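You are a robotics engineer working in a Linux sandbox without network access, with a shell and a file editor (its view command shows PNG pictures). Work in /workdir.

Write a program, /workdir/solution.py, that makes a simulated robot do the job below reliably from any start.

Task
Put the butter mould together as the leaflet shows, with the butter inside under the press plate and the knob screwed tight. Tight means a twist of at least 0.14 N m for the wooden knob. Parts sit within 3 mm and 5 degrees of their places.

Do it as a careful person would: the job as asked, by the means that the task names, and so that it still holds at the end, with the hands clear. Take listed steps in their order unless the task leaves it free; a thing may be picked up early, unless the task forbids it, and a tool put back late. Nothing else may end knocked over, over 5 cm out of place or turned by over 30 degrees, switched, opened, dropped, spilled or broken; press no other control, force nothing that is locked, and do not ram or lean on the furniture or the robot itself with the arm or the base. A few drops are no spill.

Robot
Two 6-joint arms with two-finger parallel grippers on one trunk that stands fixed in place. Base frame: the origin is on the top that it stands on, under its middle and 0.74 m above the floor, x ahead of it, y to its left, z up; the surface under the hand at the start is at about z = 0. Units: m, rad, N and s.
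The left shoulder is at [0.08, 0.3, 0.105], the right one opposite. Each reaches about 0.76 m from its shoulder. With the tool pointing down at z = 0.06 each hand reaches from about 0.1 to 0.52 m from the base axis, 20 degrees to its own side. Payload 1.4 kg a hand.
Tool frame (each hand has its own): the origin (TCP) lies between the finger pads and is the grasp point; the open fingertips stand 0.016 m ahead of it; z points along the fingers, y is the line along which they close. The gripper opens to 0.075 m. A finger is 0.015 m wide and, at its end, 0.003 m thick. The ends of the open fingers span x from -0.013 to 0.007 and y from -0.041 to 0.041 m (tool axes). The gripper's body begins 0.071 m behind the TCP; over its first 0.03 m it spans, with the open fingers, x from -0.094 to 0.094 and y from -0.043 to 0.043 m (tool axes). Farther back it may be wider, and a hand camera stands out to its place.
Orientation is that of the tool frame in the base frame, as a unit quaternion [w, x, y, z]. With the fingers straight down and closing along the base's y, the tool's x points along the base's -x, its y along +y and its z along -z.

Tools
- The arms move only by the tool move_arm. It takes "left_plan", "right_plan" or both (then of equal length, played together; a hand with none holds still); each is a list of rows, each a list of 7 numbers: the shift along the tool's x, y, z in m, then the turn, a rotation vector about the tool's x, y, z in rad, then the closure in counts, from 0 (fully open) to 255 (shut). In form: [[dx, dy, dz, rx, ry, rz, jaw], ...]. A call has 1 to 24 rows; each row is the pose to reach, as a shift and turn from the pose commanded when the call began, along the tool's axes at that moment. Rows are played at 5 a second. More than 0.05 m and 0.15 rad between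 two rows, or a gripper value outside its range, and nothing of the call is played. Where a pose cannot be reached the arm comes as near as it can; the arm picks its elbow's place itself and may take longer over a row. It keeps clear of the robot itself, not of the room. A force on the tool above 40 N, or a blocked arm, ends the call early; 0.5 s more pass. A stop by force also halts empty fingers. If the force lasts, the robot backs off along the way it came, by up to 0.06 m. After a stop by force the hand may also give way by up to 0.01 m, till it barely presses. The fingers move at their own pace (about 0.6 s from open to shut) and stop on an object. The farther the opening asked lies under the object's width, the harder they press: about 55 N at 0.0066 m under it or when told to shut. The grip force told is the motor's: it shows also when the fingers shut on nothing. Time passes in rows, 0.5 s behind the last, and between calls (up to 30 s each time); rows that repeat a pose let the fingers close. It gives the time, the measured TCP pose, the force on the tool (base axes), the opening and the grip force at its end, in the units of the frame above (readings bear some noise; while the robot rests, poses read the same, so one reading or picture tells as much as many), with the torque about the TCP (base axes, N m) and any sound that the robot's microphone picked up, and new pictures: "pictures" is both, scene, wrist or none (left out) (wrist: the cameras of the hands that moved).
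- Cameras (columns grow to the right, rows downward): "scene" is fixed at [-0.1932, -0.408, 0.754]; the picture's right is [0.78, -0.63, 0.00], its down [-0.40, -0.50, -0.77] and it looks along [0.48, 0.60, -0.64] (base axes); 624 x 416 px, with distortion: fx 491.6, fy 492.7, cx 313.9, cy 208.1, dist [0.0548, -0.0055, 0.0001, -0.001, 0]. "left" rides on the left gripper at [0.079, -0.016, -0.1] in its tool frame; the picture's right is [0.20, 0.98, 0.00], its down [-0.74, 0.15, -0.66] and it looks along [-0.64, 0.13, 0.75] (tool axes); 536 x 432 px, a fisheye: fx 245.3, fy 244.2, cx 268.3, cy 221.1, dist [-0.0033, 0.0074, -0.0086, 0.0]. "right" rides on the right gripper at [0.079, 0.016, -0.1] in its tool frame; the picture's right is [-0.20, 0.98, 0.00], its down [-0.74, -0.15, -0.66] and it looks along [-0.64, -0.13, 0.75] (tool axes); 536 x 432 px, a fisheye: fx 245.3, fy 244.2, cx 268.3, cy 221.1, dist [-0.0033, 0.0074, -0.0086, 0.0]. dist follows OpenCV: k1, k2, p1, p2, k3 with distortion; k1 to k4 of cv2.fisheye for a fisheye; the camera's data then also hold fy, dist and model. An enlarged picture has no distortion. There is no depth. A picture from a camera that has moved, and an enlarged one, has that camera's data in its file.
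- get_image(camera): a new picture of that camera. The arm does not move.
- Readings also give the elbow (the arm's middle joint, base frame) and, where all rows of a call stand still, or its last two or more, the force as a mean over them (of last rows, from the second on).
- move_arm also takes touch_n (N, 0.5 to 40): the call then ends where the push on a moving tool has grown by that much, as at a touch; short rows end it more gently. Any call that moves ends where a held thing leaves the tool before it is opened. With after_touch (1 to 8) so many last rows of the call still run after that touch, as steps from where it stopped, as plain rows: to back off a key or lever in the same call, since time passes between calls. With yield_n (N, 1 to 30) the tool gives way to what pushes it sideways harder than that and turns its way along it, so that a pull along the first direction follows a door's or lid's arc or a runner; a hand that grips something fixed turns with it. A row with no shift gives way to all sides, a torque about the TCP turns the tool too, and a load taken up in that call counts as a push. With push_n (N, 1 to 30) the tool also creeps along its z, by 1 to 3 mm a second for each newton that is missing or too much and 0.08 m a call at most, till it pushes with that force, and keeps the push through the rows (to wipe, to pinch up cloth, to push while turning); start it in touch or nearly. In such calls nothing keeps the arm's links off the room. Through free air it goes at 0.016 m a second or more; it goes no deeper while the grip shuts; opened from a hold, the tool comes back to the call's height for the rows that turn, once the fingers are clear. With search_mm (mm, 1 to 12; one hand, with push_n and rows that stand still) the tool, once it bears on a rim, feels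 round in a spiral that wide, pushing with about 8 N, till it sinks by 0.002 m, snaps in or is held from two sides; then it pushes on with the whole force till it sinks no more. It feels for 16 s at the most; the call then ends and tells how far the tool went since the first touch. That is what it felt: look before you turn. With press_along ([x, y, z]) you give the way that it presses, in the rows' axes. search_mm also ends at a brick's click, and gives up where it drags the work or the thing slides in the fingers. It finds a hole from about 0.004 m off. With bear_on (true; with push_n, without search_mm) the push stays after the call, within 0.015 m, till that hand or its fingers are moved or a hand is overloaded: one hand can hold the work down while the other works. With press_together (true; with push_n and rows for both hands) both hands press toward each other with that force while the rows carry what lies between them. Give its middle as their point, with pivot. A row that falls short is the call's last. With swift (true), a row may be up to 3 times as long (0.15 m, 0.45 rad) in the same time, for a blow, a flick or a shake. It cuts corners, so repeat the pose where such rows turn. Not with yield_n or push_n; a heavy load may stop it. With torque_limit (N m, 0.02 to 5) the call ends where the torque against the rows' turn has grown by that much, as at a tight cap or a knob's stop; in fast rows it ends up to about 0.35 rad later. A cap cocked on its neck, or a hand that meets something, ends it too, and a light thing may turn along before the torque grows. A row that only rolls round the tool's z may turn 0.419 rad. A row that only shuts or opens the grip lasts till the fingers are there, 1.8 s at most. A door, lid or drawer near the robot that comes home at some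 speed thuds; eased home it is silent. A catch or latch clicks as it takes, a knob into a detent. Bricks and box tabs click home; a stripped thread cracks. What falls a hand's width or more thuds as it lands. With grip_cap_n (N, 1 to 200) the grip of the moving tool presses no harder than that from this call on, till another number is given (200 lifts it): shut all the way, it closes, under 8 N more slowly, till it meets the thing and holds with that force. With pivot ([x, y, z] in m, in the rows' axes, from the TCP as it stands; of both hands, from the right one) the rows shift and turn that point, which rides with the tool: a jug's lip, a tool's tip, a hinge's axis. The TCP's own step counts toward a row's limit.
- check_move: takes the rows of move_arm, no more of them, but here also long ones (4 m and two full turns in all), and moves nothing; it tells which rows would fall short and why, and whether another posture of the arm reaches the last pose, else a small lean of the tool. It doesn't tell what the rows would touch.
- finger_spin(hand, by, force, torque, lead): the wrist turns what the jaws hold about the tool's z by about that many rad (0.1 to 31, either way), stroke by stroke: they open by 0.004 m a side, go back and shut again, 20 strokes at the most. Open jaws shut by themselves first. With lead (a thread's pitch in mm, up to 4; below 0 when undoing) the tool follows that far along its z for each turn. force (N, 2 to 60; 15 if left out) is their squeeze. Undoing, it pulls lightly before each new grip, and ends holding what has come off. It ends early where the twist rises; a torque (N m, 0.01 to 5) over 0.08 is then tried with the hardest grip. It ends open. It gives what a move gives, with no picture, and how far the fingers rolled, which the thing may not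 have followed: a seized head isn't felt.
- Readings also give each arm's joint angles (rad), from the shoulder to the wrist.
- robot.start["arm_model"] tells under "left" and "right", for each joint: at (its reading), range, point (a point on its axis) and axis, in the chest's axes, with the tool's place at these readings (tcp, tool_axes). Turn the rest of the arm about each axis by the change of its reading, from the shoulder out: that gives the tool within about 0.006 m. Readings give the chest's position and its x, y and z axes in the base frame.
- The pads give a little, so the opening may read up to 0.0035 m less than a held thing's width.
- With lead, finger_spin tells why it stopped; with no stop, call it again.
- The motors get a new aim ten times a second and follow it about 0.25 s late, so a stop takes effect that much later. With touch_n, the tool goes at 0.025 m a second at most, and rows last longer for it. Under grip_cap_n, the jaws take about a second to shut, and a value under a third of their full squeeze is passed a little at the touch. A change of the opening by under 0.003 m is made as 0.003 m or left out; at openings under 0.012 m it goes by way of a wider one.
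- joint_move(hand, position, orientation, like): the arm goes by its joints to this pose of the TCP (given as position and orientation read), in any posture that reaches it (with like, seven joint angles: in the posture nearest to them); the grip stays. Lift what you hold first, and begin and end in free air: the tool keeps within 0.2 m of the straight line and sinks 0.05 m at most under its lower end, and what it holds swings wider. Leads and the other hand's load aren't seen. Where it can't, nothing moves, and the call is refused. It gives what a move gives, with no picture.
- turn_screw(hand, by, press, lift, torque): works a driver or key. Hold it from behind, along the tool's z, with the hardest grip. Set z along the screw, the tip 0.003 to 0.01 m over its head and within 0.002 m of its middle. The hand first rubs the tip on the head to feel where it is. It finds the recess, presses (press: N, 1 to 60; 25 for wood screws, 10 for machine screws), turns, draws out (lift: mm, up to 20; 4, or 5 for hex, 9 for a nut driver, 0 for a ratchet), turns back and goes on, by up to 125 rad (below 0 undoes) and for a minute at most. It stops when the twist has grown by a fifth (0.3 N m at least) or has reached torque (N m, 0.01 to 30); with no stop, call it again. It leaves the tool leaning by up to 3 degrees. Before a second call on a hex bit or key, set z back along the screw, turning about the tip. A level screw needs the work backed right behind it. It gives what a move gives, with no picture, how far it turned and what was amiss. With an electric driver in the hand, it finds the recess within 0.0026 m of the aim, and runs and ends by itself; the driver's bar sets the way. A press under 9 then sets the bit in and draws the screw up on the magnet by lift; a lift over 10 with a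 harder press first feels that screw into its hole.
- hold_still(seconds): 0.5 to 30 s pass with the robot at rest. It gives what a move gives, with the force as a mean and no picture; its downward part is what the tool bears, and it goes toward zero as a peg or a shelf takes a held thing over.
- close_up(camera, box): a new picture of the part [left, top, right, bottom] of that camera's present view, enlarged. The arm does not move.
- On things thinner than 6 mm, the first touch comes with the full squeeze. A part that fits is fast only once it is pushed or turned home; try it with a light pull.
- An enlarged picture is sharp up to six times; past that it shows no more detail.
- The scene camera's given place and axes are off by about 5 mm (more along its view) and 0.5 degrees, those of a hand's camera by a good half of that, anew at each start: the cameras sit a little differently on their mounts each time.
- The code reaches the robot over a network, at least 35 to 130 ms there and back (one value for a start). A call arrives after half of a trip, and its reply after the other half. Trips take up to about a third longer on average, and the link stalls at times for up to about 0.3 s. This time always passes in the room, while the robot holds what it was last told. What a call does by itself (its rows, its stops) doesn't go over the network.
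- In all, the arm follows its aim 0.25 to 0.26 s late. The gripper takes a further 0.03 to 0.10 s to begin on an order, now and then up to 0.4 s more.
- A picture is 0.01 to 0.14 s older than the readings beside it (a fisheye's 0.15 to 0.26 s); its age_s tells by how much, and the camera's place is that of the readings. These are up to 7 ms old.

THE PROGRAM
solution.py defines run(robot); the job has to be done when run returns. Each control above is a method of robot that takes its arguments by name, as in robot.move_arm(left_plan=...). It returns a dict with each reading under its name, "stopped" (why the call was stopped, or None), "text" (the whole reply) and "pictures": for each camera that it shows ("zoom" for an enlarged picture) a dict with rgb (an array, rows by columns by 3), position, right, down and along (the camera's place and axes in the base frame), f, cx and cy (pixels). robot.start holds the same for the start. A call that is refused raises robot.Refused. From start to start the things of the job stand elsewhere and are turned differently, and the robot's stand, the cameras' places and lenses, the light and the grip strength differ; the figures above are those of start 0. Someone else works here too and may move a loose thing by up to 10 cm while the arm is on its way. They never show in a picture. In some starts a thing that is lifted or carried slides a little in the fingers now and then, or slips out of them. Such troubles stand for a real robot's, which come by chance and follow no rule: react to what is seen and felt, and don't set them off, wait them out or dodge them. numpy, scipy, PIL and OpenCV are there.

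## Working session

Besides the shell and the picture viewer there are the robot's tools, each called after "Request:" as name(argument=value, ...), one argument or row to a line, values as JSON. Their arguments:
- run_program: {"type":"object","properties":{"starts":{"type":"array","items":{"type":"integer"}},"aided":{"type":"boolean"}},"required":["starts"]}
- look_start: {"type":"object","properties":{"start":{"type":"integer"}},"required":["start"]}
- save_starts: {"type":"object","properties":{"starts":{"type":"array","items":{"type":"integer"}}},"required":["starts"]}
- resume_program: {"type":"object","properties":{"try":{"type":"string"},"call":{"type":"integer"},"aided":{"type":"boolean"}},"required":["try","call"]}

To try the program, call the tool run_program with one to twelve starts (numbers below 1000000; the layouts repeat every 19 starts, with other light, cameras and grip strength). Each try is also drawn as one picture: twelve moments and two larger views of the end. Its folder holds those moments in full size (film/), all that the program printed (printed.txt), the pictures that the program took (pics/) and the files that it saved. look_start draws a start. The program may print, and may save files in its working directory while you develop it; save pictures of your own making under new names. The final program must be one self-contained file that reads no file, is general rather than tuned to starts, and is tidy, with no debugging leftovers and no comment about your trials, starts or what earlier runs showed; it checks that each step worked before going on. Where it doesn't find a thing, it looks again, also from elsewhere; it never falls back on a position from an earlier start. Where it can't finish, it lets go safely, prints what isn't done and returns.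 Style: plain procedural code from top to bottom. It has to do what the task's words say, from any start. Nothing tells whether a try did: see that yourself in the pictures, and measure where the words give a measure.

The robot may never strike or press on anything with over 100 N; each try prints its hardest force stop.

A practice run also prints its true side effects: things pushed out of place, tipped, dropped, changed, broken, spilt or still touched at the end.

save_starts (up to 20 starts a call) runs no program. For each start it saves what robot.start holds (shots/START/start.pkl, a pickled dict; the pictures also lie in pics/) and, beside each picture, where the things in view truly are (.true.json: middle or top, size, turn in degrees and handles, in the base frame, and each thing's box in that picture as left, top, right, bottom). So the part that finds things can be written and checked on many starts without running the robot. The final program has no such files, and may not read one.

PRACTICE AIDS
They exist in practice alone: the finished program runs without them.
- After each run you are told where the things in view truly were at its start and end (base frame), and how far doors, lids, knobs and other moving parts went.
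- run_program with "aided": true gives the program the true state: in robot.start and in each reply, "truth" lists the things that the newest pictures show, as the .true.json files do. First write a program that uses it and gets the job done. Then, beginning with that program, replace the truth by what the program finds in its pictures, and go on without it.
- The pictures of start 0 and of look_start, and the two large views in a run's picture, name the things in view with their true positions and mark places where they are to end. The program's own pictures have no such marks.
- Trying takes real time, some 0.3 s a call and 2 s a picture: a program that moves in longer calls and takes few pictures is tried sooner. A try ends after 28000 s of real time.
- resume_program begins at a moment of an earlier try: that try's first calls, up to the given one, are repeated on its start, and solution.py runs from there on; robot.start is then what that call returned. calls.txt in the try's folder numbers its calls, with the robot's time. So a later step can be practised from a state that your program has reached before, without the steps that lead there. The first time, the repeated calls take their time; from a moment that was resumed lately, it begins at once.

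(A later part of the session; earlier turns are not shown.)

```bash
cd /workdir; cat src/c_arm.py src/d_plan.py
```

```text
# ---------------------------------------------------------------- arms
# An arm's joints truly stand at their readings plus fixed offsets, the whole arm is shifted,
# and its camera sits a little off its given mount.  Hand poses are true poses, not readings.

JOINTS = [0, 1, 3, 4, 5, 6]
AXES = (2, 1, 1, 1, 0, 2)
SQUARE = np.array([0, 0, 1, 1, 1, 0]) * np.pi / 2
DOWN = turn(1, np.pi)
OPEN = 0.075


def read_pose(reply, hand):
    w, x, y, z = reply[hand + '_orientation']
    return pose(Rotation.from_quat([x, y, z, w]).as_matrix(), reply[hand + '_position'])


def make_arm(start, hand):
    """An arm's geometry at the joint angles SQUARE, where the tool points down, and its state."""
    model = start['arm_model'][hand]
    axes, points, at, limits = (np.array(model[key])[JOINTS] for key in ('axis', 'point', 'at', 'range'))
    points += start['chest position']
    T = np.eye(4)
    for k in range(6):
        swing = about(points[k], from_step(np.r_[0, 0, 0, unit(axes[k]) * (SQUARE[k] - at[k])]))
        axes[k], points[k] = T[:3, :3] @ axes[k], moved(T, points[k])
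        T = T @ swing
    points[:, 1] = points[0, 1]
    points[4:] = points[5, 0], points[0, 1], points[4, 2]
    tool = read_pose(start, hand)
    given_mount = inv(tool) @ camera_pose(start['pictures'][hand])
    return SimpleNamespace(hand=hand, side=np.sign(points[0, 1]), points=points, limits=limits, tool=T @ tool,
                           signs=np.sign(axes[range(6), AXES]), given_mount=given_mount, mount=given_mount,
                           offsets=np.zeros(6), shift=np.zeros(3), joints=at, width=start[hand + '_width'],
                           aim=tool, opening=OPEN, holds=None, grip=None)


def forward(arm, joints):
    """Tool pose(s) at joint angles."""
    T = np.eye(4)
    for k in range(6):
        T = T @ about(arm.points[k], turn(AXES[k], arm.signs[k] * (joints[..., k] - SQUARE[k])))
    return T @ arm.tool


def backward(arm, T):
    """Joint angles for tool pose(s), elbow up; NaN where out of reach."""
    M = T @ inv(arm.tool)
    wrist = M[..., :3, :3] @ arm.points[5] + M[..., :3, 3] - arm.points[0]
    swing = np.arctan2(wrist[..., 1], wrist[..., 0])
    R = turn(2, -swing) @ M
    pitch = np.arctan2(R[..., 0, 2], R[..., 2, 2])
    tip, roll = np.arcsin(-np.clip(R[..., 1, 2], -1, 1)), np.arctan2(R[..., 1, 0], R[..., 1, 1])
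    foot, upper, fore, link = np.diff(arm.points[:5, 2] + 1j * arm.points[:5, 0])
    span = wrist[..., 2] + 1j * np.hypot(wrist[..., 0], wrist[..., 1]) - foot - link * np.exp(1j * pitch)
    cosine = (abs(span) ** 2 - abs(upper) ** 2 - abs(fore) ** 2) / (2 * abs(upper * fore))
    elbow = np.arccos(np.where(abs(cosine) < 1, cosine, np.nan)) - np.angle(fore / upper)
    shoulder = np.angle(span * np.conj(upper + fore * np.exp(1j * elbow)))
    return np.stack([swing, shoulder, elbow, pitch - shoulder - elbow, tip, roll], -1) * arm.signs + SQUARE


def hand_at(arm, joints):
    """True hand pose(s) at joint readings."""
    return shift(*arm.shift) @ forward(arm, joints + arm.offsets)


def joints_at(arm, T):
    """Joint readings at true hand pose(s)."""
    return backward(arm, shift(*-arm.shift) @ T) - arm.offsets


def hand_pose(arm):
    return hand_at(arm, arm.joints)


def slack(arm, T):
    """How far (rad) the joints stay from their limits, and the elbow from straight, at hand pose(s)."""
    joints = joints_at(arm, T)
    room = np.minimum(joints - arm.limits[:, 0], arm.limits[:, 1] - joints).min(-1)
    return np.nan_to_num(np.minimum(room, joints[..., 2] - 0.55), nan=-1.0)


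# ---------------------------------------------------------------- the parts and their places

# Where the parts belong, in the base's frame and in the leaflet's order.
PLACES = {
    'side': [flat(0, -0.035, 0.012, 0), flat(0, 0.035, 0.012, np.pi)],
    'end': [flat(x, 0, 0.022, np.pi / 2) for x in (-0.066, 0.066)],
    'clamp': [flat(x, 0, 0.052, np.pi / 2) for x in (-0.0854, 0.0854)],
    'butter': [shift(z=0.023)],
    'plate': [shift(z=0.072)],
    'knob': [shift(z=0.092)],
}

# How a part is held to be put in (mm): the width between the fingers, the height of their
# tips over its foot, and how far they rise to be well clear of it.
GRIPS = {'side': (14, 42, 40), 'end': (12, 35, 37), 'clamp': (14, 27, 25), 'butter': (48, 36, 25),
         'plate': (54, 8, 37), 'knob': (32, 10, 40)}

# The blocks by which a part that has fallen over can be taken.
BLOCKS = {
    'side': [(-75, 75, -7, 7, 0, 70)],
    'end': [(-32.5, 32.5, -6, 6, 0, 60)],
    'clamp': [(-42, 42, -7, 7, 25, 40), (-55, -43, -7, 7, 0, 40), (43, 55, -7, 7, 0, 40)],
    'butter': [(-57, 57, -24, 24, 0, 48)],
    'plate': [(-59, 59, -27, 27, 0, 20)],
    'knob': [(-16, 16, -16, 16, 14, 38), (-13, 13, -13, 13, 0, 10)],
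}

# A tight part goes in tilted, with the lower edge that the camera sees first.  It sways while it
# sinks, till that edge finds the gap, slides up to the gap's end and is then laid level.  Each line:
# the rows to get there, that edge's offset along the part and its height over its place (mm), the
# tilt (degrees), how far this edge and the far one sway across, and how far the part sways along (mm).
ENTRIES = {
    'side': ((0, -4, 15, 4, 0, 0, 0), (24, -4, 5, 4, 2.5, 2.5, 0), (6, -3, -1, 4, 2.5, 2.5, 0), (6, 5, -1, 4, 1, 1, 0),
             (18, 5, -3, 0, 1, 2.5, 0), (6, 2, -6, -1, 1, 2, 0), (3, 0, -5, 0, 0, 0, 0)),
    'end': ((0, -2, 65, 8, 0, 0, 0), (24, -2, 56, 8, 2, 2, 0), (6, 2.5, 55, 8, 1, 1, 0), (24, 2.5, 54, 0, 1, 2.5, 0),
            (6, 1.5, 47, 0, 1, 2.5, 0)),
    'clamp': ((0, 4, 36, 7, 0, 0, 0), (5, 4, 16, 7, 0, 0, 0), (5, -2, 16, 7, 0, 0, 0), (6, -2, 15, 0, 0, 0, 0),
              (3, 0, 9, 0, 0, 0, 0), (18, 0, 3, 0, 2, 2, 0), (12, 0, 1, 0, 3.5, 3.5, 0), (6, 0, -4, 0, 2, 3.5, 0),
              (3, 0, -4, 0, 0, 0, 0)),
    'butter': ((0, 0, 66, 0, 0, 0, 0), (12, 0, 52, 0, 1, 1, 0)),
    'plate': ((0, -3, 15, 4, 0, 0, 0), (24, -3, 5, 4, 2.5, 2.5, 0), (6, 4, 4, 4, 1, 1, 0), (24, 3.5, 1, 0, 1, 3, 0),
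              (3, 0, 0, 0, 0, 0, 0)),
    'knob': ((0, 0, 16, 0, 0, 0, 0), (12, 0, 9.5, 0, 1, 1, 1), (12, 0, 7, 0, 2.5, 2.5, 2.5), (3, 0, 4, 0, 0, 0, 0)),
}

# In mm over its place: a part that lies lower than the first height has found its way in.  It is
# then lowered to the second one and let go, and has to stand lower than the third one.
HEIGHTS = {'side': (4, -5, 3.5), 'end': (55.5, -5, 3.5), 'clamp': (3.2, -4, 3.2), 'butter': (59, 23, 6),
           'plate': (6, 0, 4), 'knob': (9.8, 4, 9.8)}


def turns_of(world, kind):
    """The poses, in the base's frame, in which a part fills one of the places that are left."""
    angles = np.arange(0, 2 * np.pi, {'side': 2, 'knob': 0.125}.get(kind, 1) * np.pi)
    return (np.array(world.places[kind])[:, None] @ turn(2, angles)).reshape(-1, 4, 4)


def righted(thing, T):
    """Of the poses in which a thing looks the same as at T, the most upright one."""
    if thing.kind == 'knob':
        return T @ turn(2, np.arctan2(T[2, 1], T[2, 0]))
    corners = thing.shape['corners']
    same = [S for S in about(thing.shape['middle'], QUARTER_TURNS)
            if np.linalg.norm(moved(S, corners)[:, None] - corners, axis=-1).min(1).max() < MM]
    return max(T @ same, key=lambda T: T[2, 2])


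def levelled(thing, T, floor):
    """The pose T set flat on a floor of this height."""
    tilt = np.cross(T[:3, :3] @ T[2, :3].round(), (0, 0, 1))
    T = about(moved(T, thing.shape['middle']), from_step(np.r_[0, 0, 0, tilt])) @ T
    return shift(z=floor - moved(T, thing.shape['corners'])[:, 2].min()) @ T


def look_alikes(thing, T):
    """The pose T, and others in which the thing has nearly the same outline."""
    turns = {'side': [turn(axis, np.pi) for axis in range(3)], 'end': [turn(1, np.pi / 2)]}.get(thing.kind, [])
    return [T] + [T @ about(thing.shape['middle'], S) for S in turns]


def entry(part, hand):
    """The part's poses, row by row, on its way into its place (which is the origin)."""
    keys = np.array(ENTRIES[part.kind], float)
    rows = np.arange(keys[:, 0].sum() + 1)
    along, height, tilt = (np.interp(rows, np.cumsum(keys[:, 0]), values) for values in keys.T[1:4])
    sways = np.repeat(keys[:, 4:], np.maximum(keys[:, 0], 1).astype(int), 0).T * MM
    first, far, lengthwise = sways * np.sin((rows + [[0], [0], [1.5]]) * np.pi / 3)
    near = np.sign(hand[0, 0] + 1e-9)
    edge = near * part.shape['corners'][:, 0].max()
    return (flat(edge + near * along * MM + lengthwise, first, height * MM, (first - far) / (2 * edge))
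            @ turn(1, near * tilt * DEG) @ shift(-edge))


# ---------------------------------------------------------------- ways through free air

CARRY = 0.105  # hand and load travel this high, over everything on the table
FOOT = joined_boxes([(-45, 45, -45, 45, 0, 150)], 'black')
WRIST = [box_corners((-94, -8, -36, 36, -230, -71)), box_corners((-10, 96, -30, 30, -140, -88))]


def skin(pieces, spacing):
    """Points all over the surfaces of some convex pieces."""
    shares = np.array([(a, b, 24 - a - b) for a in range(25) for b in range(25 - a)]) / 24
    points = np.vstack([(shares @ piece[ConvexHull(piece).simplices]).reshape(-1, 3) for piece in pieces])
    return np.vstack([points[np.unique((points / spacing).round(), axis=0, return_index=True)[1]], *pieces])


FINGER = skin(hand_shape(0)['pieces'][:1], 0.006)
PALM = skin(hand_shape(0)['pieces'][2:] + WRIST, 0.016)


def hand_points(opening):
    finger = FINGER + (0, opening / 2, 0)
    return np.vstack([finger, finger * (1, -1, 1), PALM])


def whole_hand(opening):
    return with_planes({'pieces': hand_shape(opening)['pieces'] + WRIST})


def standing(world, *but):
    """Shapes and poses of the things whose places are known."""
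    return [(t.shape, t.pose) for t in world.things if not t.lost and not any(t is b for b in but)]


def obstacles(world, *but):
    """Shapes and poses of what stands on the table, the robot's own feet included."""
    return standing(world, *but) + [(FOOT, shift(x, y)) for x, y in [(0, 0), *(arm.points[0, :2] for arm in world.arms)]]


def clearance(poses, points, things, table=0.0):
    """The least gap, up to 0.03, that points riding at these poses leave to the things and the table."""
    points = moved(np.array(poses), points).reshape(-1, 3)
    gap = points[:, 2].min() - table
    for shape, T in things:
        corners = moved(T, shape['corners'])
        near = points[((points > corners.min(0) - 0.03) & (points < corners.max(0) + 0.03)).all(1)]
        if len(near):
            gap = min(gap, gap_to(shape, moved(inv(T), near)).min())
    return min(gap, 0.03)


def straight(A, B, count):
    """Poses from A on to B's position."""
    return flat(*(np.linspace(0, 1, count) * (B - A)[:3, 3:]), 0) @ A


def lifted(arm, T, rise, points=None):
    """The pose T raised, or raised till the points are that high; the tool leans and draws back where it must."""
    out = T[:3, 3] - arm.points[0]
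    heading = turn(2, np.arctan2(out[1], out[0]))
    lean, back = (a.ravel() for a in np.meshgrid(np.arange(-0.6, 0.8, 0.04), np.arange(0, 0.16, 0.01)))
    poses = about(T[:3, 3], heading @ turn(1, -lean) @ heading.T) @ T
    if points is not None:
        rise = np.maximum(0, rise - (poses[:, 2, :3] @ points.T + poses[:, 2, 3:]).min(1))
        back = back - max(0, 0.2 - np.hypot(*out[:2]))
    poses[:, :3, 3] -= back[:, None] * heading[:3, 0]
    poses[:, 2, 3] += rise
    room = slack(arm, poses)
    return poses[np.argmin(abs(lean) + 6 * back + 100 * np.maximum(0, 0.04 - room))]


def between(arm, A, B, step):
    """Poses after A up to B, with the joints turning evenly by at most step."""
    a, b = joints_at(arm, A), joints_at(arm, B)
    if np.isnan(b - a).any():
        raise Trouble('the way is out of reach')
    return hand_at(arm, np.linspace(a, b, int(np.abs(b - a).max() / step) + 2)[1:])


def route(arm, A, B, points):
    """Poses from A to B by way of the carrying height."""
    first, last = (lifted(arm, T, CARRY, points) for T in (A, B))
    stops = [A, first, *(lifted(arm, T, CARRY, points) for T in between(arm, first, last, 0.5)[:-1]), last, B]
    return np.vstack([between(arm, a, b, 0.07) for a, b in zip(stops, stops[1:])])


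def station(arm, bearing, radius, height, roll=0.0, lean=0.0):
    """A hand pose round the arm's foot; a positive bearing is toward the arm's own side."""
    return (flat(*arm.points[0, :2], 0, arm.side * bearing) @ shift(radius, 0, height)
            @ turn(1, -lean) @ turn(2, arm.side * roll) @ DOWN)


REST = (0.9, 0.2, 0.155)


# ---------------------------------------------------------------- choosing arm and grasp
# A grasp holds the hand's pose in the part's frame, its pose before it goes in, and the width that it closes on.

TIP = 0.016


def pitched(tips, width, clear, pitches):
    """Grasps with the fingertips at a pose whose z points away from the part."""
    poses = tips @ flat(0, 0, 0.007 * abs(np.sin(pitches)), 0) @ turn(1, pitches) @ DOWN @ shift(z=-TIP)
    return [SimpleNamespace(pose=T, hover=shift(*clear * tips[:3, 2]) @ T, width=width) for T in poses]


def usual_grasps(part):
    """The ways to hold a part for putting it in."""
    width, height, clear = np.array(GRIPS[part.kind]) * MM
    return [grasp for spin in np.arange(0, 2 * np.pi, np.pi / 8 if part.kind == 'knob' else np.pi)
            for grasp in pitched(flat(0, 0, height, spin), width, clear, np.arange(-0.7, 0.71, 0.1))]


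def all_grasps(part):
    """The ways to hold a part from any of its sides."""
    grasps = []
    for block, R in itertools.product(BLOCKS[part.kind], QUARTER_TURNS):
        spans = np.reshape(block, (3, 2)) * MM
        length, width, height = abs(np.ptp(spans, axis=1) @ R[:3, :3])
        depth = min(0.022, height - 0.0025)
        for along in {0, min(0, 0.015 - length / 2) * 0.8, max(0, length / 2 - 0.015) * 0.8} if width < OPEN else ():
            tips = shift(*spans.mean(1)) @ R @ shift(along, 0, height / 2 - depth)
            grasps += pitched(tips, width, depth + 0.02, np.arange(-0.9, 0.91, 0.15))
    return [grasp for grasp in grasps if gap_to(part.shape, moved(grasp.pose, hand_points(grasp.width))).min() > -MM]


def effort(world, parts, grasps, most_lean=1.0):
    """How awkward it is for each arm, with each grasp, at each of a part's poses; infinite where it can't."""
    parts = np.reshape(parts, (-1, 4, 4))
    poses, hovers = (np.array(each)[:, None] for each in zip(*((g.pose, g.hover) for g in grasps)))
    lean = np.arccos(np.clip(-poses[:, 0, :3, 2] @ parts[:, 2, :3].T, -1, 1))
    costs = np.full((2, *lean.shape), np.inf)
    g, k = np.nonzero(lean < most_lean)
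    for arm, cost in zip(world.arms, costs):
        room = np.minimum(slack(arm, parts[k] @ poses[g, 0]), slack(arm, parts[k] @ hovers[g, 0]))
        cost[g, k] = np.where(room > 0.03, lean[g, k] + 0.03 / np.maximum(room, 0.03), np.inf)
    return costs


def cheapest(costs, fine):
    """The index of the least finite cost that passes a test, or None."""
    for index in zip(*np.unravel_index(np.argsort(costs, axis=None)[:400], costs.shape)):
        if np.isfinite(costs[index]) and fine(*index):
            return index
    return None


def sweep(T, grasp):
    """The hand's poses on its way to a part at T."""
    return T @ straight(grasp.hover, grasp.pose, 5)


def picks(world, part, grasps):
    """Those grasps that can take the part where it lies, each with its opening, and their costs for each arm."""
    costs = effort(world, part.pose, grasps)[..., 0]
    things = obstacles(world, part)
    for g in np.nonzero(np.isfinite(costs).any(0))[0]:
        grasp = grasps[g]
        for room in (0.02, 0.008):
            grasp.opening = min(OPEN, grasp.width + room)
            gap = clearance(sweep(part.pose, grasp), hand_points(grasp.opening), things + [(part.shape, part.pose)], -0.003)
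            if gap > 0.001:
                break
        costs[:, g] += 0.001 / gap + 0.008 / room + RANDOM.uniform(0, 0.3 * world.troubles) if gap > 0.001 else np.inf
    usable = np.isfinite(costs).any(0)
    return list(itertools.compress(grasps, usable)), costs[:, usable]


def puts(world, part, grasps):
    """What it costs each arm to put the part in with each grasp at each of its places."""
    places = world.mould.pose @ turns_of(world, part.kind)
    ways = [entry(part, grasp.pose)[[-1, 0]] @ grasp.pose for grasp in grasps]
    return 2 * effort(world, places, [SimpleNamespace(pose=last, hover=shift(z=0.005) @ first) for last, first in ways])


def free_spots(world, part, lying=np.eye(4)):
    """Poses on the bare table for a part that lies in a certain way, and what it costs to go on from each."""
    hull = ConvexHull(world.extent).equations
    x, y, yaw = RANDOM.uniform((0.14, -0.45, 0), (0.48, 0.55, 2 * np.pi), (4000, 3)).T
    spots = flat(x, y, 0, yaw)[(np.c_[x, y] @ hull[:, :2].T + hull[:, 2]).max(1) < 0] @ lying
    taken = np.ones((400, 800), np.uint8)
    for shape, T in obstacles(world, part):
        cv2.fillConvexPoly(taken, cv2.convexHull((moved(T, shape['corners'])[:, 1::-1] * 500 + (400, 0)).astype(np.int32)), 0)
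    gaps = cv2.distanceTransform(taken, cv2.DIST_L2, 3) / 500
    cells = (moved(spots, part.shape['point'][::8])[..., :2] * 500 + (0, 400)).astype(int)
    gap = gaps[cells[..., 0], cells[..., 1]].min(1)
    roomy = np.nonzero(gap > 0.012)[0][:500]
    spots, grasps = spots[roomy], usual_grasps(part)[:45]
    onward = (effort(world, spots, grasps) + puts(world, part, grasps).min(2, keepdims=True)).min((0, 1))
    return spots, np.minimum(onward, 10 + 10 * abs(spots[:, 1, 3])) + 0.02 / gap[roomy]


def has_room(world, part, T, grasp, opening):
    """Whether the hand can leave a part at T."""
    return clearance(sweep(T, grasp), hand_points(min(OPEN, opening)), obstacles(world, part), -0.002) > 0


def plan_meeting(world, part, grasps, to_pick):
    """The arm and grasp to take a fallen part with, the other hand's grasp, and the pose in the air where they meet."""
    seconds = [grasp for grasp in all_grasps(part) if grasp.pose[2, 2] < -0.72 and (grasp.hover - grasp.pose)[2, 3] > 0.01]
    meetings = np.tile(np.eye(4), (1500, 1, 1))
    meetings[:, :3, :3] = Rotation.random(1500, RANDOM).as_matrix()
    meetings[:, :3, 3] = RANDOM.uniform((0.24, -0.04, 0.18), (0.38, 0.04, 0.25), (1500, 3))
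    meetings = meetings @ shift(*-part.shape['middle'])
    giving, taking = (effort(world, meetings, each, 1.35) ** 2 for each in (grasps, seconds))
    where, costs = np.zeros((2, len(grasps), len(seconds)), int), np.zeros((2, len(grasps), len(seconds)))
    for a, g in np.ndindex(2, len(grasps)):
        both = giving[a, g] + taking[1 - a]
        where[a, g], costs[a, g] = both.argmin(1), both.min(1) + 2 * to_pick[a, g]

    def apart(a, g, s):
        T = meetings[where[a, g, s]]
        seconds[s].opening = min(OPEN, seconds[s].width + 0.02)
        pairs = [(world.arms[a], grasps[g], seconds[s]), (world.arms[1 - a], seconds[s], grasps[g])]
        if any(clearance(sweep(T, own), hand_points(own.opening), [(whole_hand(other.opening), T @ other.pose)]) < 0.008
               for _, own, other in pairs):
            return False
        return all(clearance(route(arm, T @ own.hover, station(arm, *REST), PALM), hand_points(own.opening),
                             [(whole_hand(other.opening), T @ other.pose), (part.shape, T)]) > 0.008
                   for arm, own, other in pairs)

    index = cheapest(costs, apart)
    if index is None:
        raise Trouble(f'neither hand can stand the {part.kind} up')
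    a, g, s = index
    return SimpleNamespace(arm=world.arms[a], grasp=grasps[g], place=None, second=seconds[s], meeting=meetings[where[index]])


def plan_move(world, part):
    """How to bring a part straight to one of its places, or else upright to a spot from where that can be done."""
    places = turns_of(world, part.kind)
    grasps, to_pick = picks(world, part, usual_grasps(part))
    if grasps:
        goals = world.mould.pose @ shift(z=max(HEIGHTS[part.kind][1], 0) * MM + 0.004) @ places
        index = cheapest(to_pick[..., None] + puts(world, part, grasps),
                         lambda a, g, k: has_room(world, part, goals[k], grasps[g], grasps[g].width + 0.004))
        if index:
            return SimpleNamespace(arm=world.arms[index[0]], grasp=grasps[index[1]], place=places[index[2]], second=None)
    if not grasps or part.pose[2, 2] < 0.9:
        grasps, to_pick = picks(world, part, all_grasps(part))
    if not grasps:
        raise Trouble(f'neither hand can get at the {part.kind}')
    spots, onward = free_spots(world, part)
    costs = to_pick[..., None] + effort(world, spots, grasps) + onward
    costs[:, [clearance([grasp.pose], hand_points(grasp.opening), []) < 0.002 for grasp in grasps]] = np.inf
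    index = cheapest(costs, lambda a, g, k: has_room(world, part, spots[k], grasps[g], grasps[g].opening))
    if index:
        return SimpleNamespace(arm=world.arms[index[0]], grasp=grasps[index[1]], place=None, second=None)
    return plan_meeting(world, part, grasps, to_pick)
```

```bash
cd /workdir; cat src/e_move.py src/f_survey.py
```

```text
# ---------------------------------------------------------------- moving and looking

FRICTION = 0.22 * DEG  # by about this much a moving joint trails its command


def note(world, reply):
    """Takes over the readings of a reply, and notices a part that has slipped out."""
    for arm in world.arms:
        arm.joints = backward(arm, read_pose(reply, arm.hand))
        arm.width = reply[arm.hand + '_width']
    for arm in world.arms:
        part = arm.holds
        if part:
            part.pose = hand_pose(arm) @ arm.grip
        if part and arm.width < arm.grasp.width - 0.008:
            arm.holds, arm.opening, part.lost = None, OPEN, True
            raise Trouble(f'the {part.kind} slipped out of the fingers')


def play(world, arm, aims, **options):
    """Plays rows of tool poses, as the readings have them; arm.aim keeps the one that was last commanded."""
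    jaw = round(255 * (1 - arm.opening / OPEN))
    for first in range(0, len(aims), 24):
        chunk = aims[first:first + 24]
        rows = [[*map(float, to_step(T)), jaw] for T in inv(arm.aim) @ chunk]
        reply = world.robot.move_arm(**{arm.hand + '_plan': rows}, **options)
        arm.aim = read_pose(reply, arm.hand) if reply['stopped'] else chunk[-1]
        note(world, reply)
        if reply['stopped'] and 'torque_limit' in options:
            break
        if reply['stopped']:
            raise Trouble('a move was stopped: ' + reply['stopped'])
    return reply


def readings_at(arm, poses):
    """The joint readings at hand poses."""
    joints = joints_at(arm, np.reshape(poses, (-1, 4, 4)))
    if np.isnan(joints).any() or (abs(joints - arm.limits.mean(1)) > np.ptp(arm.limits, axis=1) / 2 + 0.02).any():
        raise Trouble('the way is out of reach')
    return joints


def paced(arm, joints, stride):
    """Rows that follow a path of joint readings, at most stride and 0.14 rad apart."""
    rows, aims = [arm.aim], forward(arm, joints)
    while len(aims):
        ahead = np.array([to_step(T) for T in inv(rows[-1]) @ aims])
        sizes = np.maximum(np.linalg.norm(ahead[:, :3], axis=1) / stride, np.linalg.norm(ahead[:, 3:], axis=1) / 0.14)
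        within = np.argmax(np.r_[sizes, 2] > 1)
        rows.append(aims[within - 1] if within else rows[-1] @ from_step(ahead[0] / np.ceil(sizes[0])))
        aims = aims[within:]
    return np.array(rows[1:] + rows[-1:])


def follow(world, arm, poses, stride=0.035):
    """Moves the hand to a pose in free air, or along a path."""
    play(world, arm, paced(arm, readings_at(arm, poses), stride))


def settle(world, arm, poses, stride=0.035):
    """As follow, but a fading shake frees the joints of their friction, so that the sag that is left can be taken out."""
    joints = readings_at(arm, poses)
    shake = np.outer(np.linspace(0.8, 0, 11) * (-1) ** np.arange(11) * DEG, (1, 1, -1, 1, 1, 1))
    reply = play(world, arm, np.vstack([paced(arm, joints, stride), forward(arm, joints[-1] + shake)]))
    arm.aim = read_pose(reply, arm.hand)


def feel(world, arm, poses):
    """Plays hand poses that lie close together, one a row, with each joint's command ahead by its friction."""
    joints = readings_at(arm, poses)
    lead = FRICTION * np.tanh(np.diff(joints, axis=0, prepend=[arm.joints]) / (0.1 * DEG))
    play(world, arm, np.vstack([paced(arm, joints[:1] + lead[:1], 0.01)[:-1], forward(arm, joints + lead)]))


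def set_fingers(world, arm, opening, **options):
    arm.opening = opening
    play(world, arm, np.array([arm.aim] * 2), **options)


def way_to(arm, T):
    """Poses that bring the hand, with its load, to T by way of the carrying height."""
    points = hand_points(max(arm.width, arm.opening))
    if arm.holds:
        points = np.vstack([points, moved(arm.grip, arm.holds.shape['corners'])])
    return route(arm, hand_pose(arm), T, points)


def rest(world, arm):
    """Takes an arm out of the way."""
    T = station(arm, *REST)
    if np.linalg.norm((hand_pose(arm) - T)[:3, 3]) > 0.03:
        follow(world, arm, way_to(arm, T))


def partner(world, arm):
    return next(other for other in world.arms if other is not arm)


def look(world, arm):
    """A view from the hand's camera."""
    picture = world.robot.get_image(camera=arm.hand)['pictures'][arm.hand]
    arm.joints = backward(arm, camera_pose(picture) @ inv(arm.given_mount))
    other = partner(world, arm)
    return posed({'pictures': [picture], 'arm': arm, 'joints': arm.joints,
                  'screens': [(hand_shape(arm.width), None), (whole_hand(other.width), hand_pose(other))]})


def posed(view):
    """Sets a view's camera and hand where the arm's present calibration puts them."""
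    hand = hand_at(view['arm'], view['joints'])
    view['camera'] = hand @ view['arm'].mount
    view['screens'][0] = view['screens'][0][0], hand
    return view


def enlarge(world, view, points, least=130):
    """Adds to the view an enlarged picture of what lies round some points."""
    whole = view['pictures'][0]
    pixels = project(whole, moved(inv(view['camera']), np.reshape(points, (-1, 3))))
    pixels = pixels[in_picture(whole, pixels)]
    if len(pixels):
        middle = (pixels.min(0) + pixels.max(0)) / 2
        half = np.clip(np.ptp(pixels, axis=0).max() + 12, least, 300) / 2
        corner = np.clip(middle - half, 0, np.array(whole['rgb'].shape[1::-1]) - 2 * half)
        box = [int(v) for v in (*corner, *(corner + 2 * half))]
        view['pictures'].append(world.robot.close_up(camera=view['arm'].hand, box=box)['pictures']['zoom'])


def close_view(world, arm, thing):
    view = look(world, arm)
    enlarge(world, view, moved(thing.pose, thing.shape['point']))
    return view


# ---------------------------------------------------------------- the first look round

AREA = (0.07, 0.66, -0.62, 0.72)
HOME = (0.0, 0.34, 0.11)
ERROR_SPREAD = np.r_[np.array([0.8, 0.5, 0.5, 3, 2.5, 2.5]) * DEG, [3 * MM] * 6, [0.35 * DEG] * 3]

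# Where each hand stands to look round: bearing, radius, height, roll and lean.
STATIONS = ((0.1, 0.38, 0.16, 0.0, 0.2), (0.3, 0.35, 0.155, 1.2, 0.08), (0.8, 0.38, 0.165, 0.0, 0.2),
            (0.9, 0.21, 0.15, 0.0, 0.0), (0.0, 0.2, 0.15, 0.0, 0.0), (-0.9, 0.22, 0.15, 0.0, 0.0),
            (-0.75, 0.34, 0.15, 0.9, 0.05), (-0.1, 0.35, 0.15, -1.4, 0.06))


def make_thing(kind, T=None, on=None):
    """A thing on the table; floor is the height of what it lies flat on, None where that isn't known."""
    return SimpleNamespace(kind=kind, shape=SHAPES[kind], pose=shift(0.3) if T is None else T, lost=T is None, on=on,
                           floor=0.01 if on else 0.005 * (kind == 'butter'))


def upright_rests(thing):
    """The poses, but for its place, in which a thing may stand at first."""
    return flat(0, 0, thing.floor, np.arange(0, 0.1 if thing.kind == 'knob' else np.pi, 7.5 * DEG))


def look_round(world, stations):
    """Views from some stations, given as (arm, hand pose)."""
    views = []
    for arm, T in stations:
        if views:
            rest(world, partner(world, arm))
        follow(world, arm, way_to(arm, T))
        views.append(look(world, arm))
    return views


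def finger_tips(width):
    return np.array([(0.0059, side * (width / 2 + 0.0015), 0.0144) for side in (-1, 1)])


def find_finger_tips(arm, views):
    """Pixels of the open fingers' tips, dark against the brightest that the views show behind them."""
    bright = np.max([view['pictures'][0]['rgb'].max(2) for view in views], 0).astype(np.float32)
    tips = []
    for u, v in project(views[0]['pictures'][0], moved(inv(arm.mount), finger_tips(OPEN))).round().astype(int):
        patch = cv2.resize(bright[v - 22:v + 26, u - 24:u + 24], None, fx=4, fy=4, interpolation=cv2.INTER_CUBIC)
        dark = patch < (np.percentile(patch, 3) + np.median(patch[:100])) / 2
        labels = cv2.connectedComponents(dark.astype(np.uint8))[1]
        rows, columns = np.nonzero(labels == np.bincount(labels[-1][labels[-1] > 0], minlength=2).argmax())
        tips.append((np.array([columns[rows < rows.min() + 8].mean(), rows.min()]) + 0.5) / 4 + (u - 24.5, v - 22.5))
    return np.array(tips)


def sighting(view, thing, found):
    """What a fit tells of the camera's pose against a thing, and how much that weighs."""
    seen = inv(view['camera']) @ found['pose']
    R, lever = seen[:3, :3].T, inv(seen)[:3, 3]
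    carry = np.block([[R, np.cross(lever, R.T).T], [np.zeros((3, 3)), R]])
    doubt = 4 * inv(found['information'] + np.diag(spread(100, 100) ** -2)) + carry * spread(0.5, 0.15) ** 2 @ carry.T
    return SimpleNamespace(arm=view['arm'], joints=view['joints'], thing=thing, back=inv(seen),
                           weight=inv(np.linalg.cholesky(doubt)))


def adjust(arm, errors):
    """Gives an arm its errors: joint offsets, the hand's shift at the home pose, the camera's step off its mount."""
    home = backward(arm, station(arm, *HOME))
    arm.offsets, arm.mount = errors[:6], arm.given_mount @ from_step(errors[9:])
    arm.shift = errors[6:9] + (forward(arm, home) - forward(arm, home + arm.offsets))[:3, 3]


def calibrate(world, views, sightings):
    """Settles the arms' errors and the sighted things' places together."""
    things = [t for t in world.things if any(s.thing is t for s in sightings)]
    places = np.array([t.pose for t in things]).reshape(-1, 4, 4)

    def misfits(x, tolerance):
        for thing, T in zip(things, places @ flat(x[30::3], x[31::3], 0, x[32::3])):
            thing.pose = T
        parts = [x[30:] / 0.1]
        for arm, errors in zip(world.arms, x[:30].reshape(2, 15)):
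            adjust(arm, errors)
            tips = project(arm.lens, moved(inv(arm.mount), finger_tips(OPEN)))
            parts += [errors / ERROR_SPREAD, np.arcsinh(2 * (tips - arm.tips)).ravel()]
            own = [s for s in sightings if s.arm is arm]
            if own:
                cameras = hand_at(arm, np.array([s.joints for s in own])) @ arm.mount
                off = [s.back for s in own] @ inv(cameras) @ [s.thing.pose for s in own]
                steps = np.c_[off[:, :3, 3], Rotation.from_matrix(off[:, :3, :3]).as_rotvec()]
                miss = np.einsum('nij,nj->ni', [s.weight for s in own], steps)
                size = (miss ** 2).sum(1, keepdims=True) / tolerance ** 2 + 1e-9
                parts.append((miss * np.sqrt(np.log1p(size) / size)).ravel())
        return np.concatenate(parts)

    x = np.zeros(30 + 3 * len(things))
    for tolerance in (30, 10, 3):
        x = least_squares(misfits, x, args=(tolerance,), x_scale=0.01, max_nfev=15).x
    misfits(x, tolerance)
    for view in views:
        posed(view)


def first_sightings(world, views, thing):
    """Finds a thing in each view on its own, as the arms are not calibrated yet, and keeps what agrees."""
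    hits = []
    for view in views:
        x, y = view['camera'][:2, 3]
        area = (AREA[0], 0.58, max(AREA[2], y - 0.36), min(AREA[3], y + 0.36))
        for score, T in find([view], thing.shape, upright_rests(thing), area, standing(world), 1, spread(4, 2.5)):
            if score > 0.3:
                found = fit(view, thing.shape, T, spread(10, 3.5))
                if found['match'] > 0.5:
                    hits.append((score * found['match'], view, found))
    if not hits:
        return []
    places = np.array([found['pose'][:2, 3] for _, _, found in hits])
    agree = np.linalg.norm(places[:, None] - places, axis=-1) < 0.05
    scores = np.array([hit[0] for hit in hits])
    best = (agree @ scores + scores).argmax()
    yaw = yaw_of(hits[best][2]['pose'])
    thing.pose, thing.lost = flat(*places[agree[best]].mean(0), thing.floor, yaw), False
    sightings = []
    for _, view, found in itertools.compress(hits, agree[best]):
        if np.cos(yaw_of(found['pose']) - yaw) < 0:
            found = fit(view, thing.shape, found['pose'] @ turn(2, np.pi), spread(10, 3.5), search=False)
        if found['match'] > 0.5:
            sightings.append(sighting(view, thing, found))
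    return sightings


def all_sightings(world, views, thing, T):
    """Fits a thing near T in every view that shows it well."""
    fits = [(view, fit(view, thing.shape, T, spread(4, 1.2), standing(world, thing))) for view in views]
    return [sighting(view, thing, found) for view, found in fits if found['match'] > 0.5 and found['count'] > 25]


def survey(world):
    """Looks round with both hands, calibrates the arms and finds the things."""
    views = []
    for arm in world.arms:
        own = look_round(world, [(arm, station(arm, *where)) for where in STATIONS])
        rest(world, arm)
        arm.lens, arm.table, arm.tips = own[0]['pictures'][0], table_tint(own), find_finger_tips(arm, own)
        views += own
    kinds = ['base', 'sides', 'ends', 'butter', 'knob', 'plate']
    world.things = [make_thing(kind) for kind in kinds]
    calibrate(world, views, [s for thing in world.things for s in first_sightings(world, views, thing)])
    world.things = [make_thing(kind) for kind in kinds + ['clamp', 'clamp']]
    sightings = []
    for thing in world.things:
        jitter = spread((4, 4, 0), (0, 0, 3))
        for score, T in find(views, thing.shape, upright_rests(thing), AREA, standing(world), 2, jitter):
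            own = all_sightings(world, views, thing, T) if score > 0.2 and thing.lost else []
            if own:
                thing.pose, thing.lost = T, False
                sightings += own
    calibrate(world, views, sightings)
    pickle.dump([bare(v) for v in views], open('survey.pkl', 'wb')) if KEEP[0] else 0  #dbg


def take_stock(world):
    """Notes the mould, the boards in their holders, the butter's dish, and how far the free table surely reaches."""
    world.mould = world.things[0]
    world.extent = [t.pose[:2, 3] for t in world.things] + [arm.points[0, :2] for arm in world.arms]
    for thing in list(world.things):
        if thing.kind in ('sides', 'ends'):
            board = thing.kind[:-1]
            thing.kind, thing.shape = board + ' holder', SHAPES[board + ' holder']
            world.things += [make_thing(board) if thing.lost else make_thing(board, thing.pose @ slot, thing)
                             for slot in IN_HOLDER]
        if thing.kind == 'butter' and not thing.lost:
            world.things.append(make_thing('dish', shift(z=-thing.floor) @ thing.pose))


# ---------------------------------------------------------------- keeping track of things

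def lose(thing):
    thing.lost = True
    return Trouble(f'the {thing.kind} is not where it was')


def relocate(world, thing, T):
    """Gives a thing a new pose; what stands on it goes along."""
    for other in world.things:
        if other.on is thing:
            relocate(world, other, T @ inv(thing.pose) @ other.pose)
    for arm in world.arms:
        if arm.holds is thing:
            arm.grip = inv(hand_pose(arm)) @ T
    thing.pose = T


def fit_resting(world, view, thing, T):
    """Fits a thing that lies about at T."""
    if thing.floor is None:
        return fit(view, thing.shape, T, spread(3, 2), standing(world, thing))
    upward = abs(T[2, :3]) > 0.7
    doubt = spread(np.where(upward, 1.5, 3), np.where(upward, 1.3, 0.5))
    return fit(view, thing.shape, levelled(thing, T, thing.floor), doubt, standing(world, thing))


def refit(world, view, thing):
    """Corrects a thing's pose from a view; tells whether it is still there."""
    found = fit_resting(world, view, thing, thing.pose)
    if thing is not world.mould:  #dbg
        print('  refit', thing.kind, '%.2f' % found['match'], found['count'], mmdeg(inv(thing.pose) @ found['pose']))  #dbg
        keep('refit', view, thing.kind, thing.pose, thing.floor, standing(world, thing), world.robot.truth)  #dbg
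        snap(view, [(thing.shape, found['pose'])], 'refit_' + thing.kind[:5])  #dbg
    else:  #dbg
        print(' mould %.2f' % found['match'], end='')  #dbg
    if found['match'] > 0.28:
        relocate(world, thing, found['pose'])
    return found['match'] > 0.28


def turned_otherwise(world, view, part):
    """Tells a part's pose from those that look nearly alike; true if it was mistaken."""
    poses = look_alikes(part, part.pose)
    fits = [fit_resting(world, view, part, T) for T in poses] if len(poses) > 1 else [{'match': 1}]
    best = np.argmax([found['match'] + 0.02 * (k == 0) for k, found in enumerate(fits)])
    if len(poses) > 1: print('  alike', ['%.2f' % f['match'] for f in fits])  #dbg
    if best:
        relocate(world, part, righted(part, fits[best]['pose']))
    return best > 0


def fit_in_all(world, views, thing, T):
    """Fits a thing near T to several views together; gives how well they bear it out, and the pose."""
    others = standing(world, thing)
    for doubt in (spread(5, 4), spread(2.5, 1.5)):
        fits = [found for view in views if (found := fit(view, thing.shape, T, doubt, others))['count'] > 20]
        weights = [found['match'] ** 4 * inv(4 * inv(found['information'] + np.diag(doubt ** -2)) + np.diag(spread(1, 0.3) ** 2))
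                   for found in fits]
        if not fits:
            return 0.0, T
        pull = sum(weight @ to_step(inv(T) @ found['pose']) for weight, found in zip(weights, fits))
        T = T @ from_step(np.linalg.solve(sum(weights) + 1e-3 * np.eye(6), pull))
    return sum(found['match'] * found['count'] for found in fits) / (40 + sum(found['count'] for found in fits)), T


def any_rests(thing):
    """Poses, but for its place, in which a fallen thing may lie: flat on the table, or aslant on something."""
    count = 3000
    aslant = RANDOM.random(count) < 0.6
    poses = flat(0, 0, 0, RANDOM.uniform(0, 2 * np.pi, count)) @ turn(0, aslant * RANDOM.normal(0, 0.4, count))
    poses = poses @ turn(2, RANDOM.uniform(0, 2 * np.pi, count)) @ RANDOM.choice(QUARTER_TURNS, count)
    poses = poses @ shift(*-thing.shape['middle'])
    floors = aslant * RANDOM.choice([0, 0, 0, 0.012, 0.024, 0.04, 0.06, 0.08], count)
    poses[:, 2, 3] += floors - moved(poses, thing.shape['corners'])[..., 2].min(1)
    return poses


def search(world, views, thing, area):
    """The pose of a thing that the views bear out best, and how well."""
    if thing is world.mould:
        rests, jitter = turn(2, np.arange(0, 2 * np.pi, 7.5 * DEG)), spread((4, 4, 0), (0, 0, 3))
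    else:
        rests, jitter = any_rests(thing), spread(5, 6)
    poses = [T for _, T in find(views, thing.shape, rests, area, standing(world, thing), 12, jitter)[:6]]
    if thing.kind in PLACES and not world.mould.lost:
        poses += [world.mould.pose @ place for place in world.places[thing.kind]]
    fits = [fit_in_all(world, views, thing, T) for T in poses + [thing.pose]]
    print('  search', ['%.2f' % f[0] for f in fits])  #dbg
    fits += [fit_in_all(world, views, thing, T) for T in look_alikes(thing, max(fits, key=lambda pair: pair[0])[1])[1:]]
    return max(fits, key=lambda pair: pair[0])


def seek(world, thing):
    """Finds a lost thing: first from the nearest stations, then from all, then from others."""
    x, y = thing.pose[:2, 3]
    stations = [(arm, station(arm, *where)) for arm in world.arms for where in STATIONS]
    nearest = np.argsort([np.hypot(*T[:2, 3] - (x, y)) for _, T in stations])
    others = [(arm, station(arm, *np.add(where, (0.25, -0.03, 0, -0.5 * np.sign(where[3] + 0.1), 0))))
              for arm in world.arms for where in STATIONS]
    views = []
    for batch, area in (([stations[i] for i in sorted(nearest[:4])], (x - 0.2, x + 0.2, y - 0.2, y + 0.2)),
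                        ([stations[i] for i in sorted(nearest[4:])], AREA), (others, AREA)):
        rest(world, partner(world, batch[0][0]))
        views = views[:4] + look_round(world, batch)
        match, T = search(world, views, thing, area)
        print('SEEK', thing.kind, '%.2f' % match, T[:3, 3] * 1e3, T[2, :3], true_near(world, thing, T))  #dbg
        keep_seek(world, views, thing, area, T)  #dbg
        if match > 0.42:
            lies_flat = abs(T[2, :3]).max() > 0.995 and moved(T, thing.shape['corners'])[:, 2].min() < 0.004
            thing.floor, thing.on, thing.lost = 0.0 if lies_flat else None, None, False
            T = levelled(thing, T, 0) if lies_flat else T
            thing.pose = T if thing is world.mould else righted(thing, T)
            return
    raise Trouble(f'the {thing.kind} is nowhere to be seen')
```

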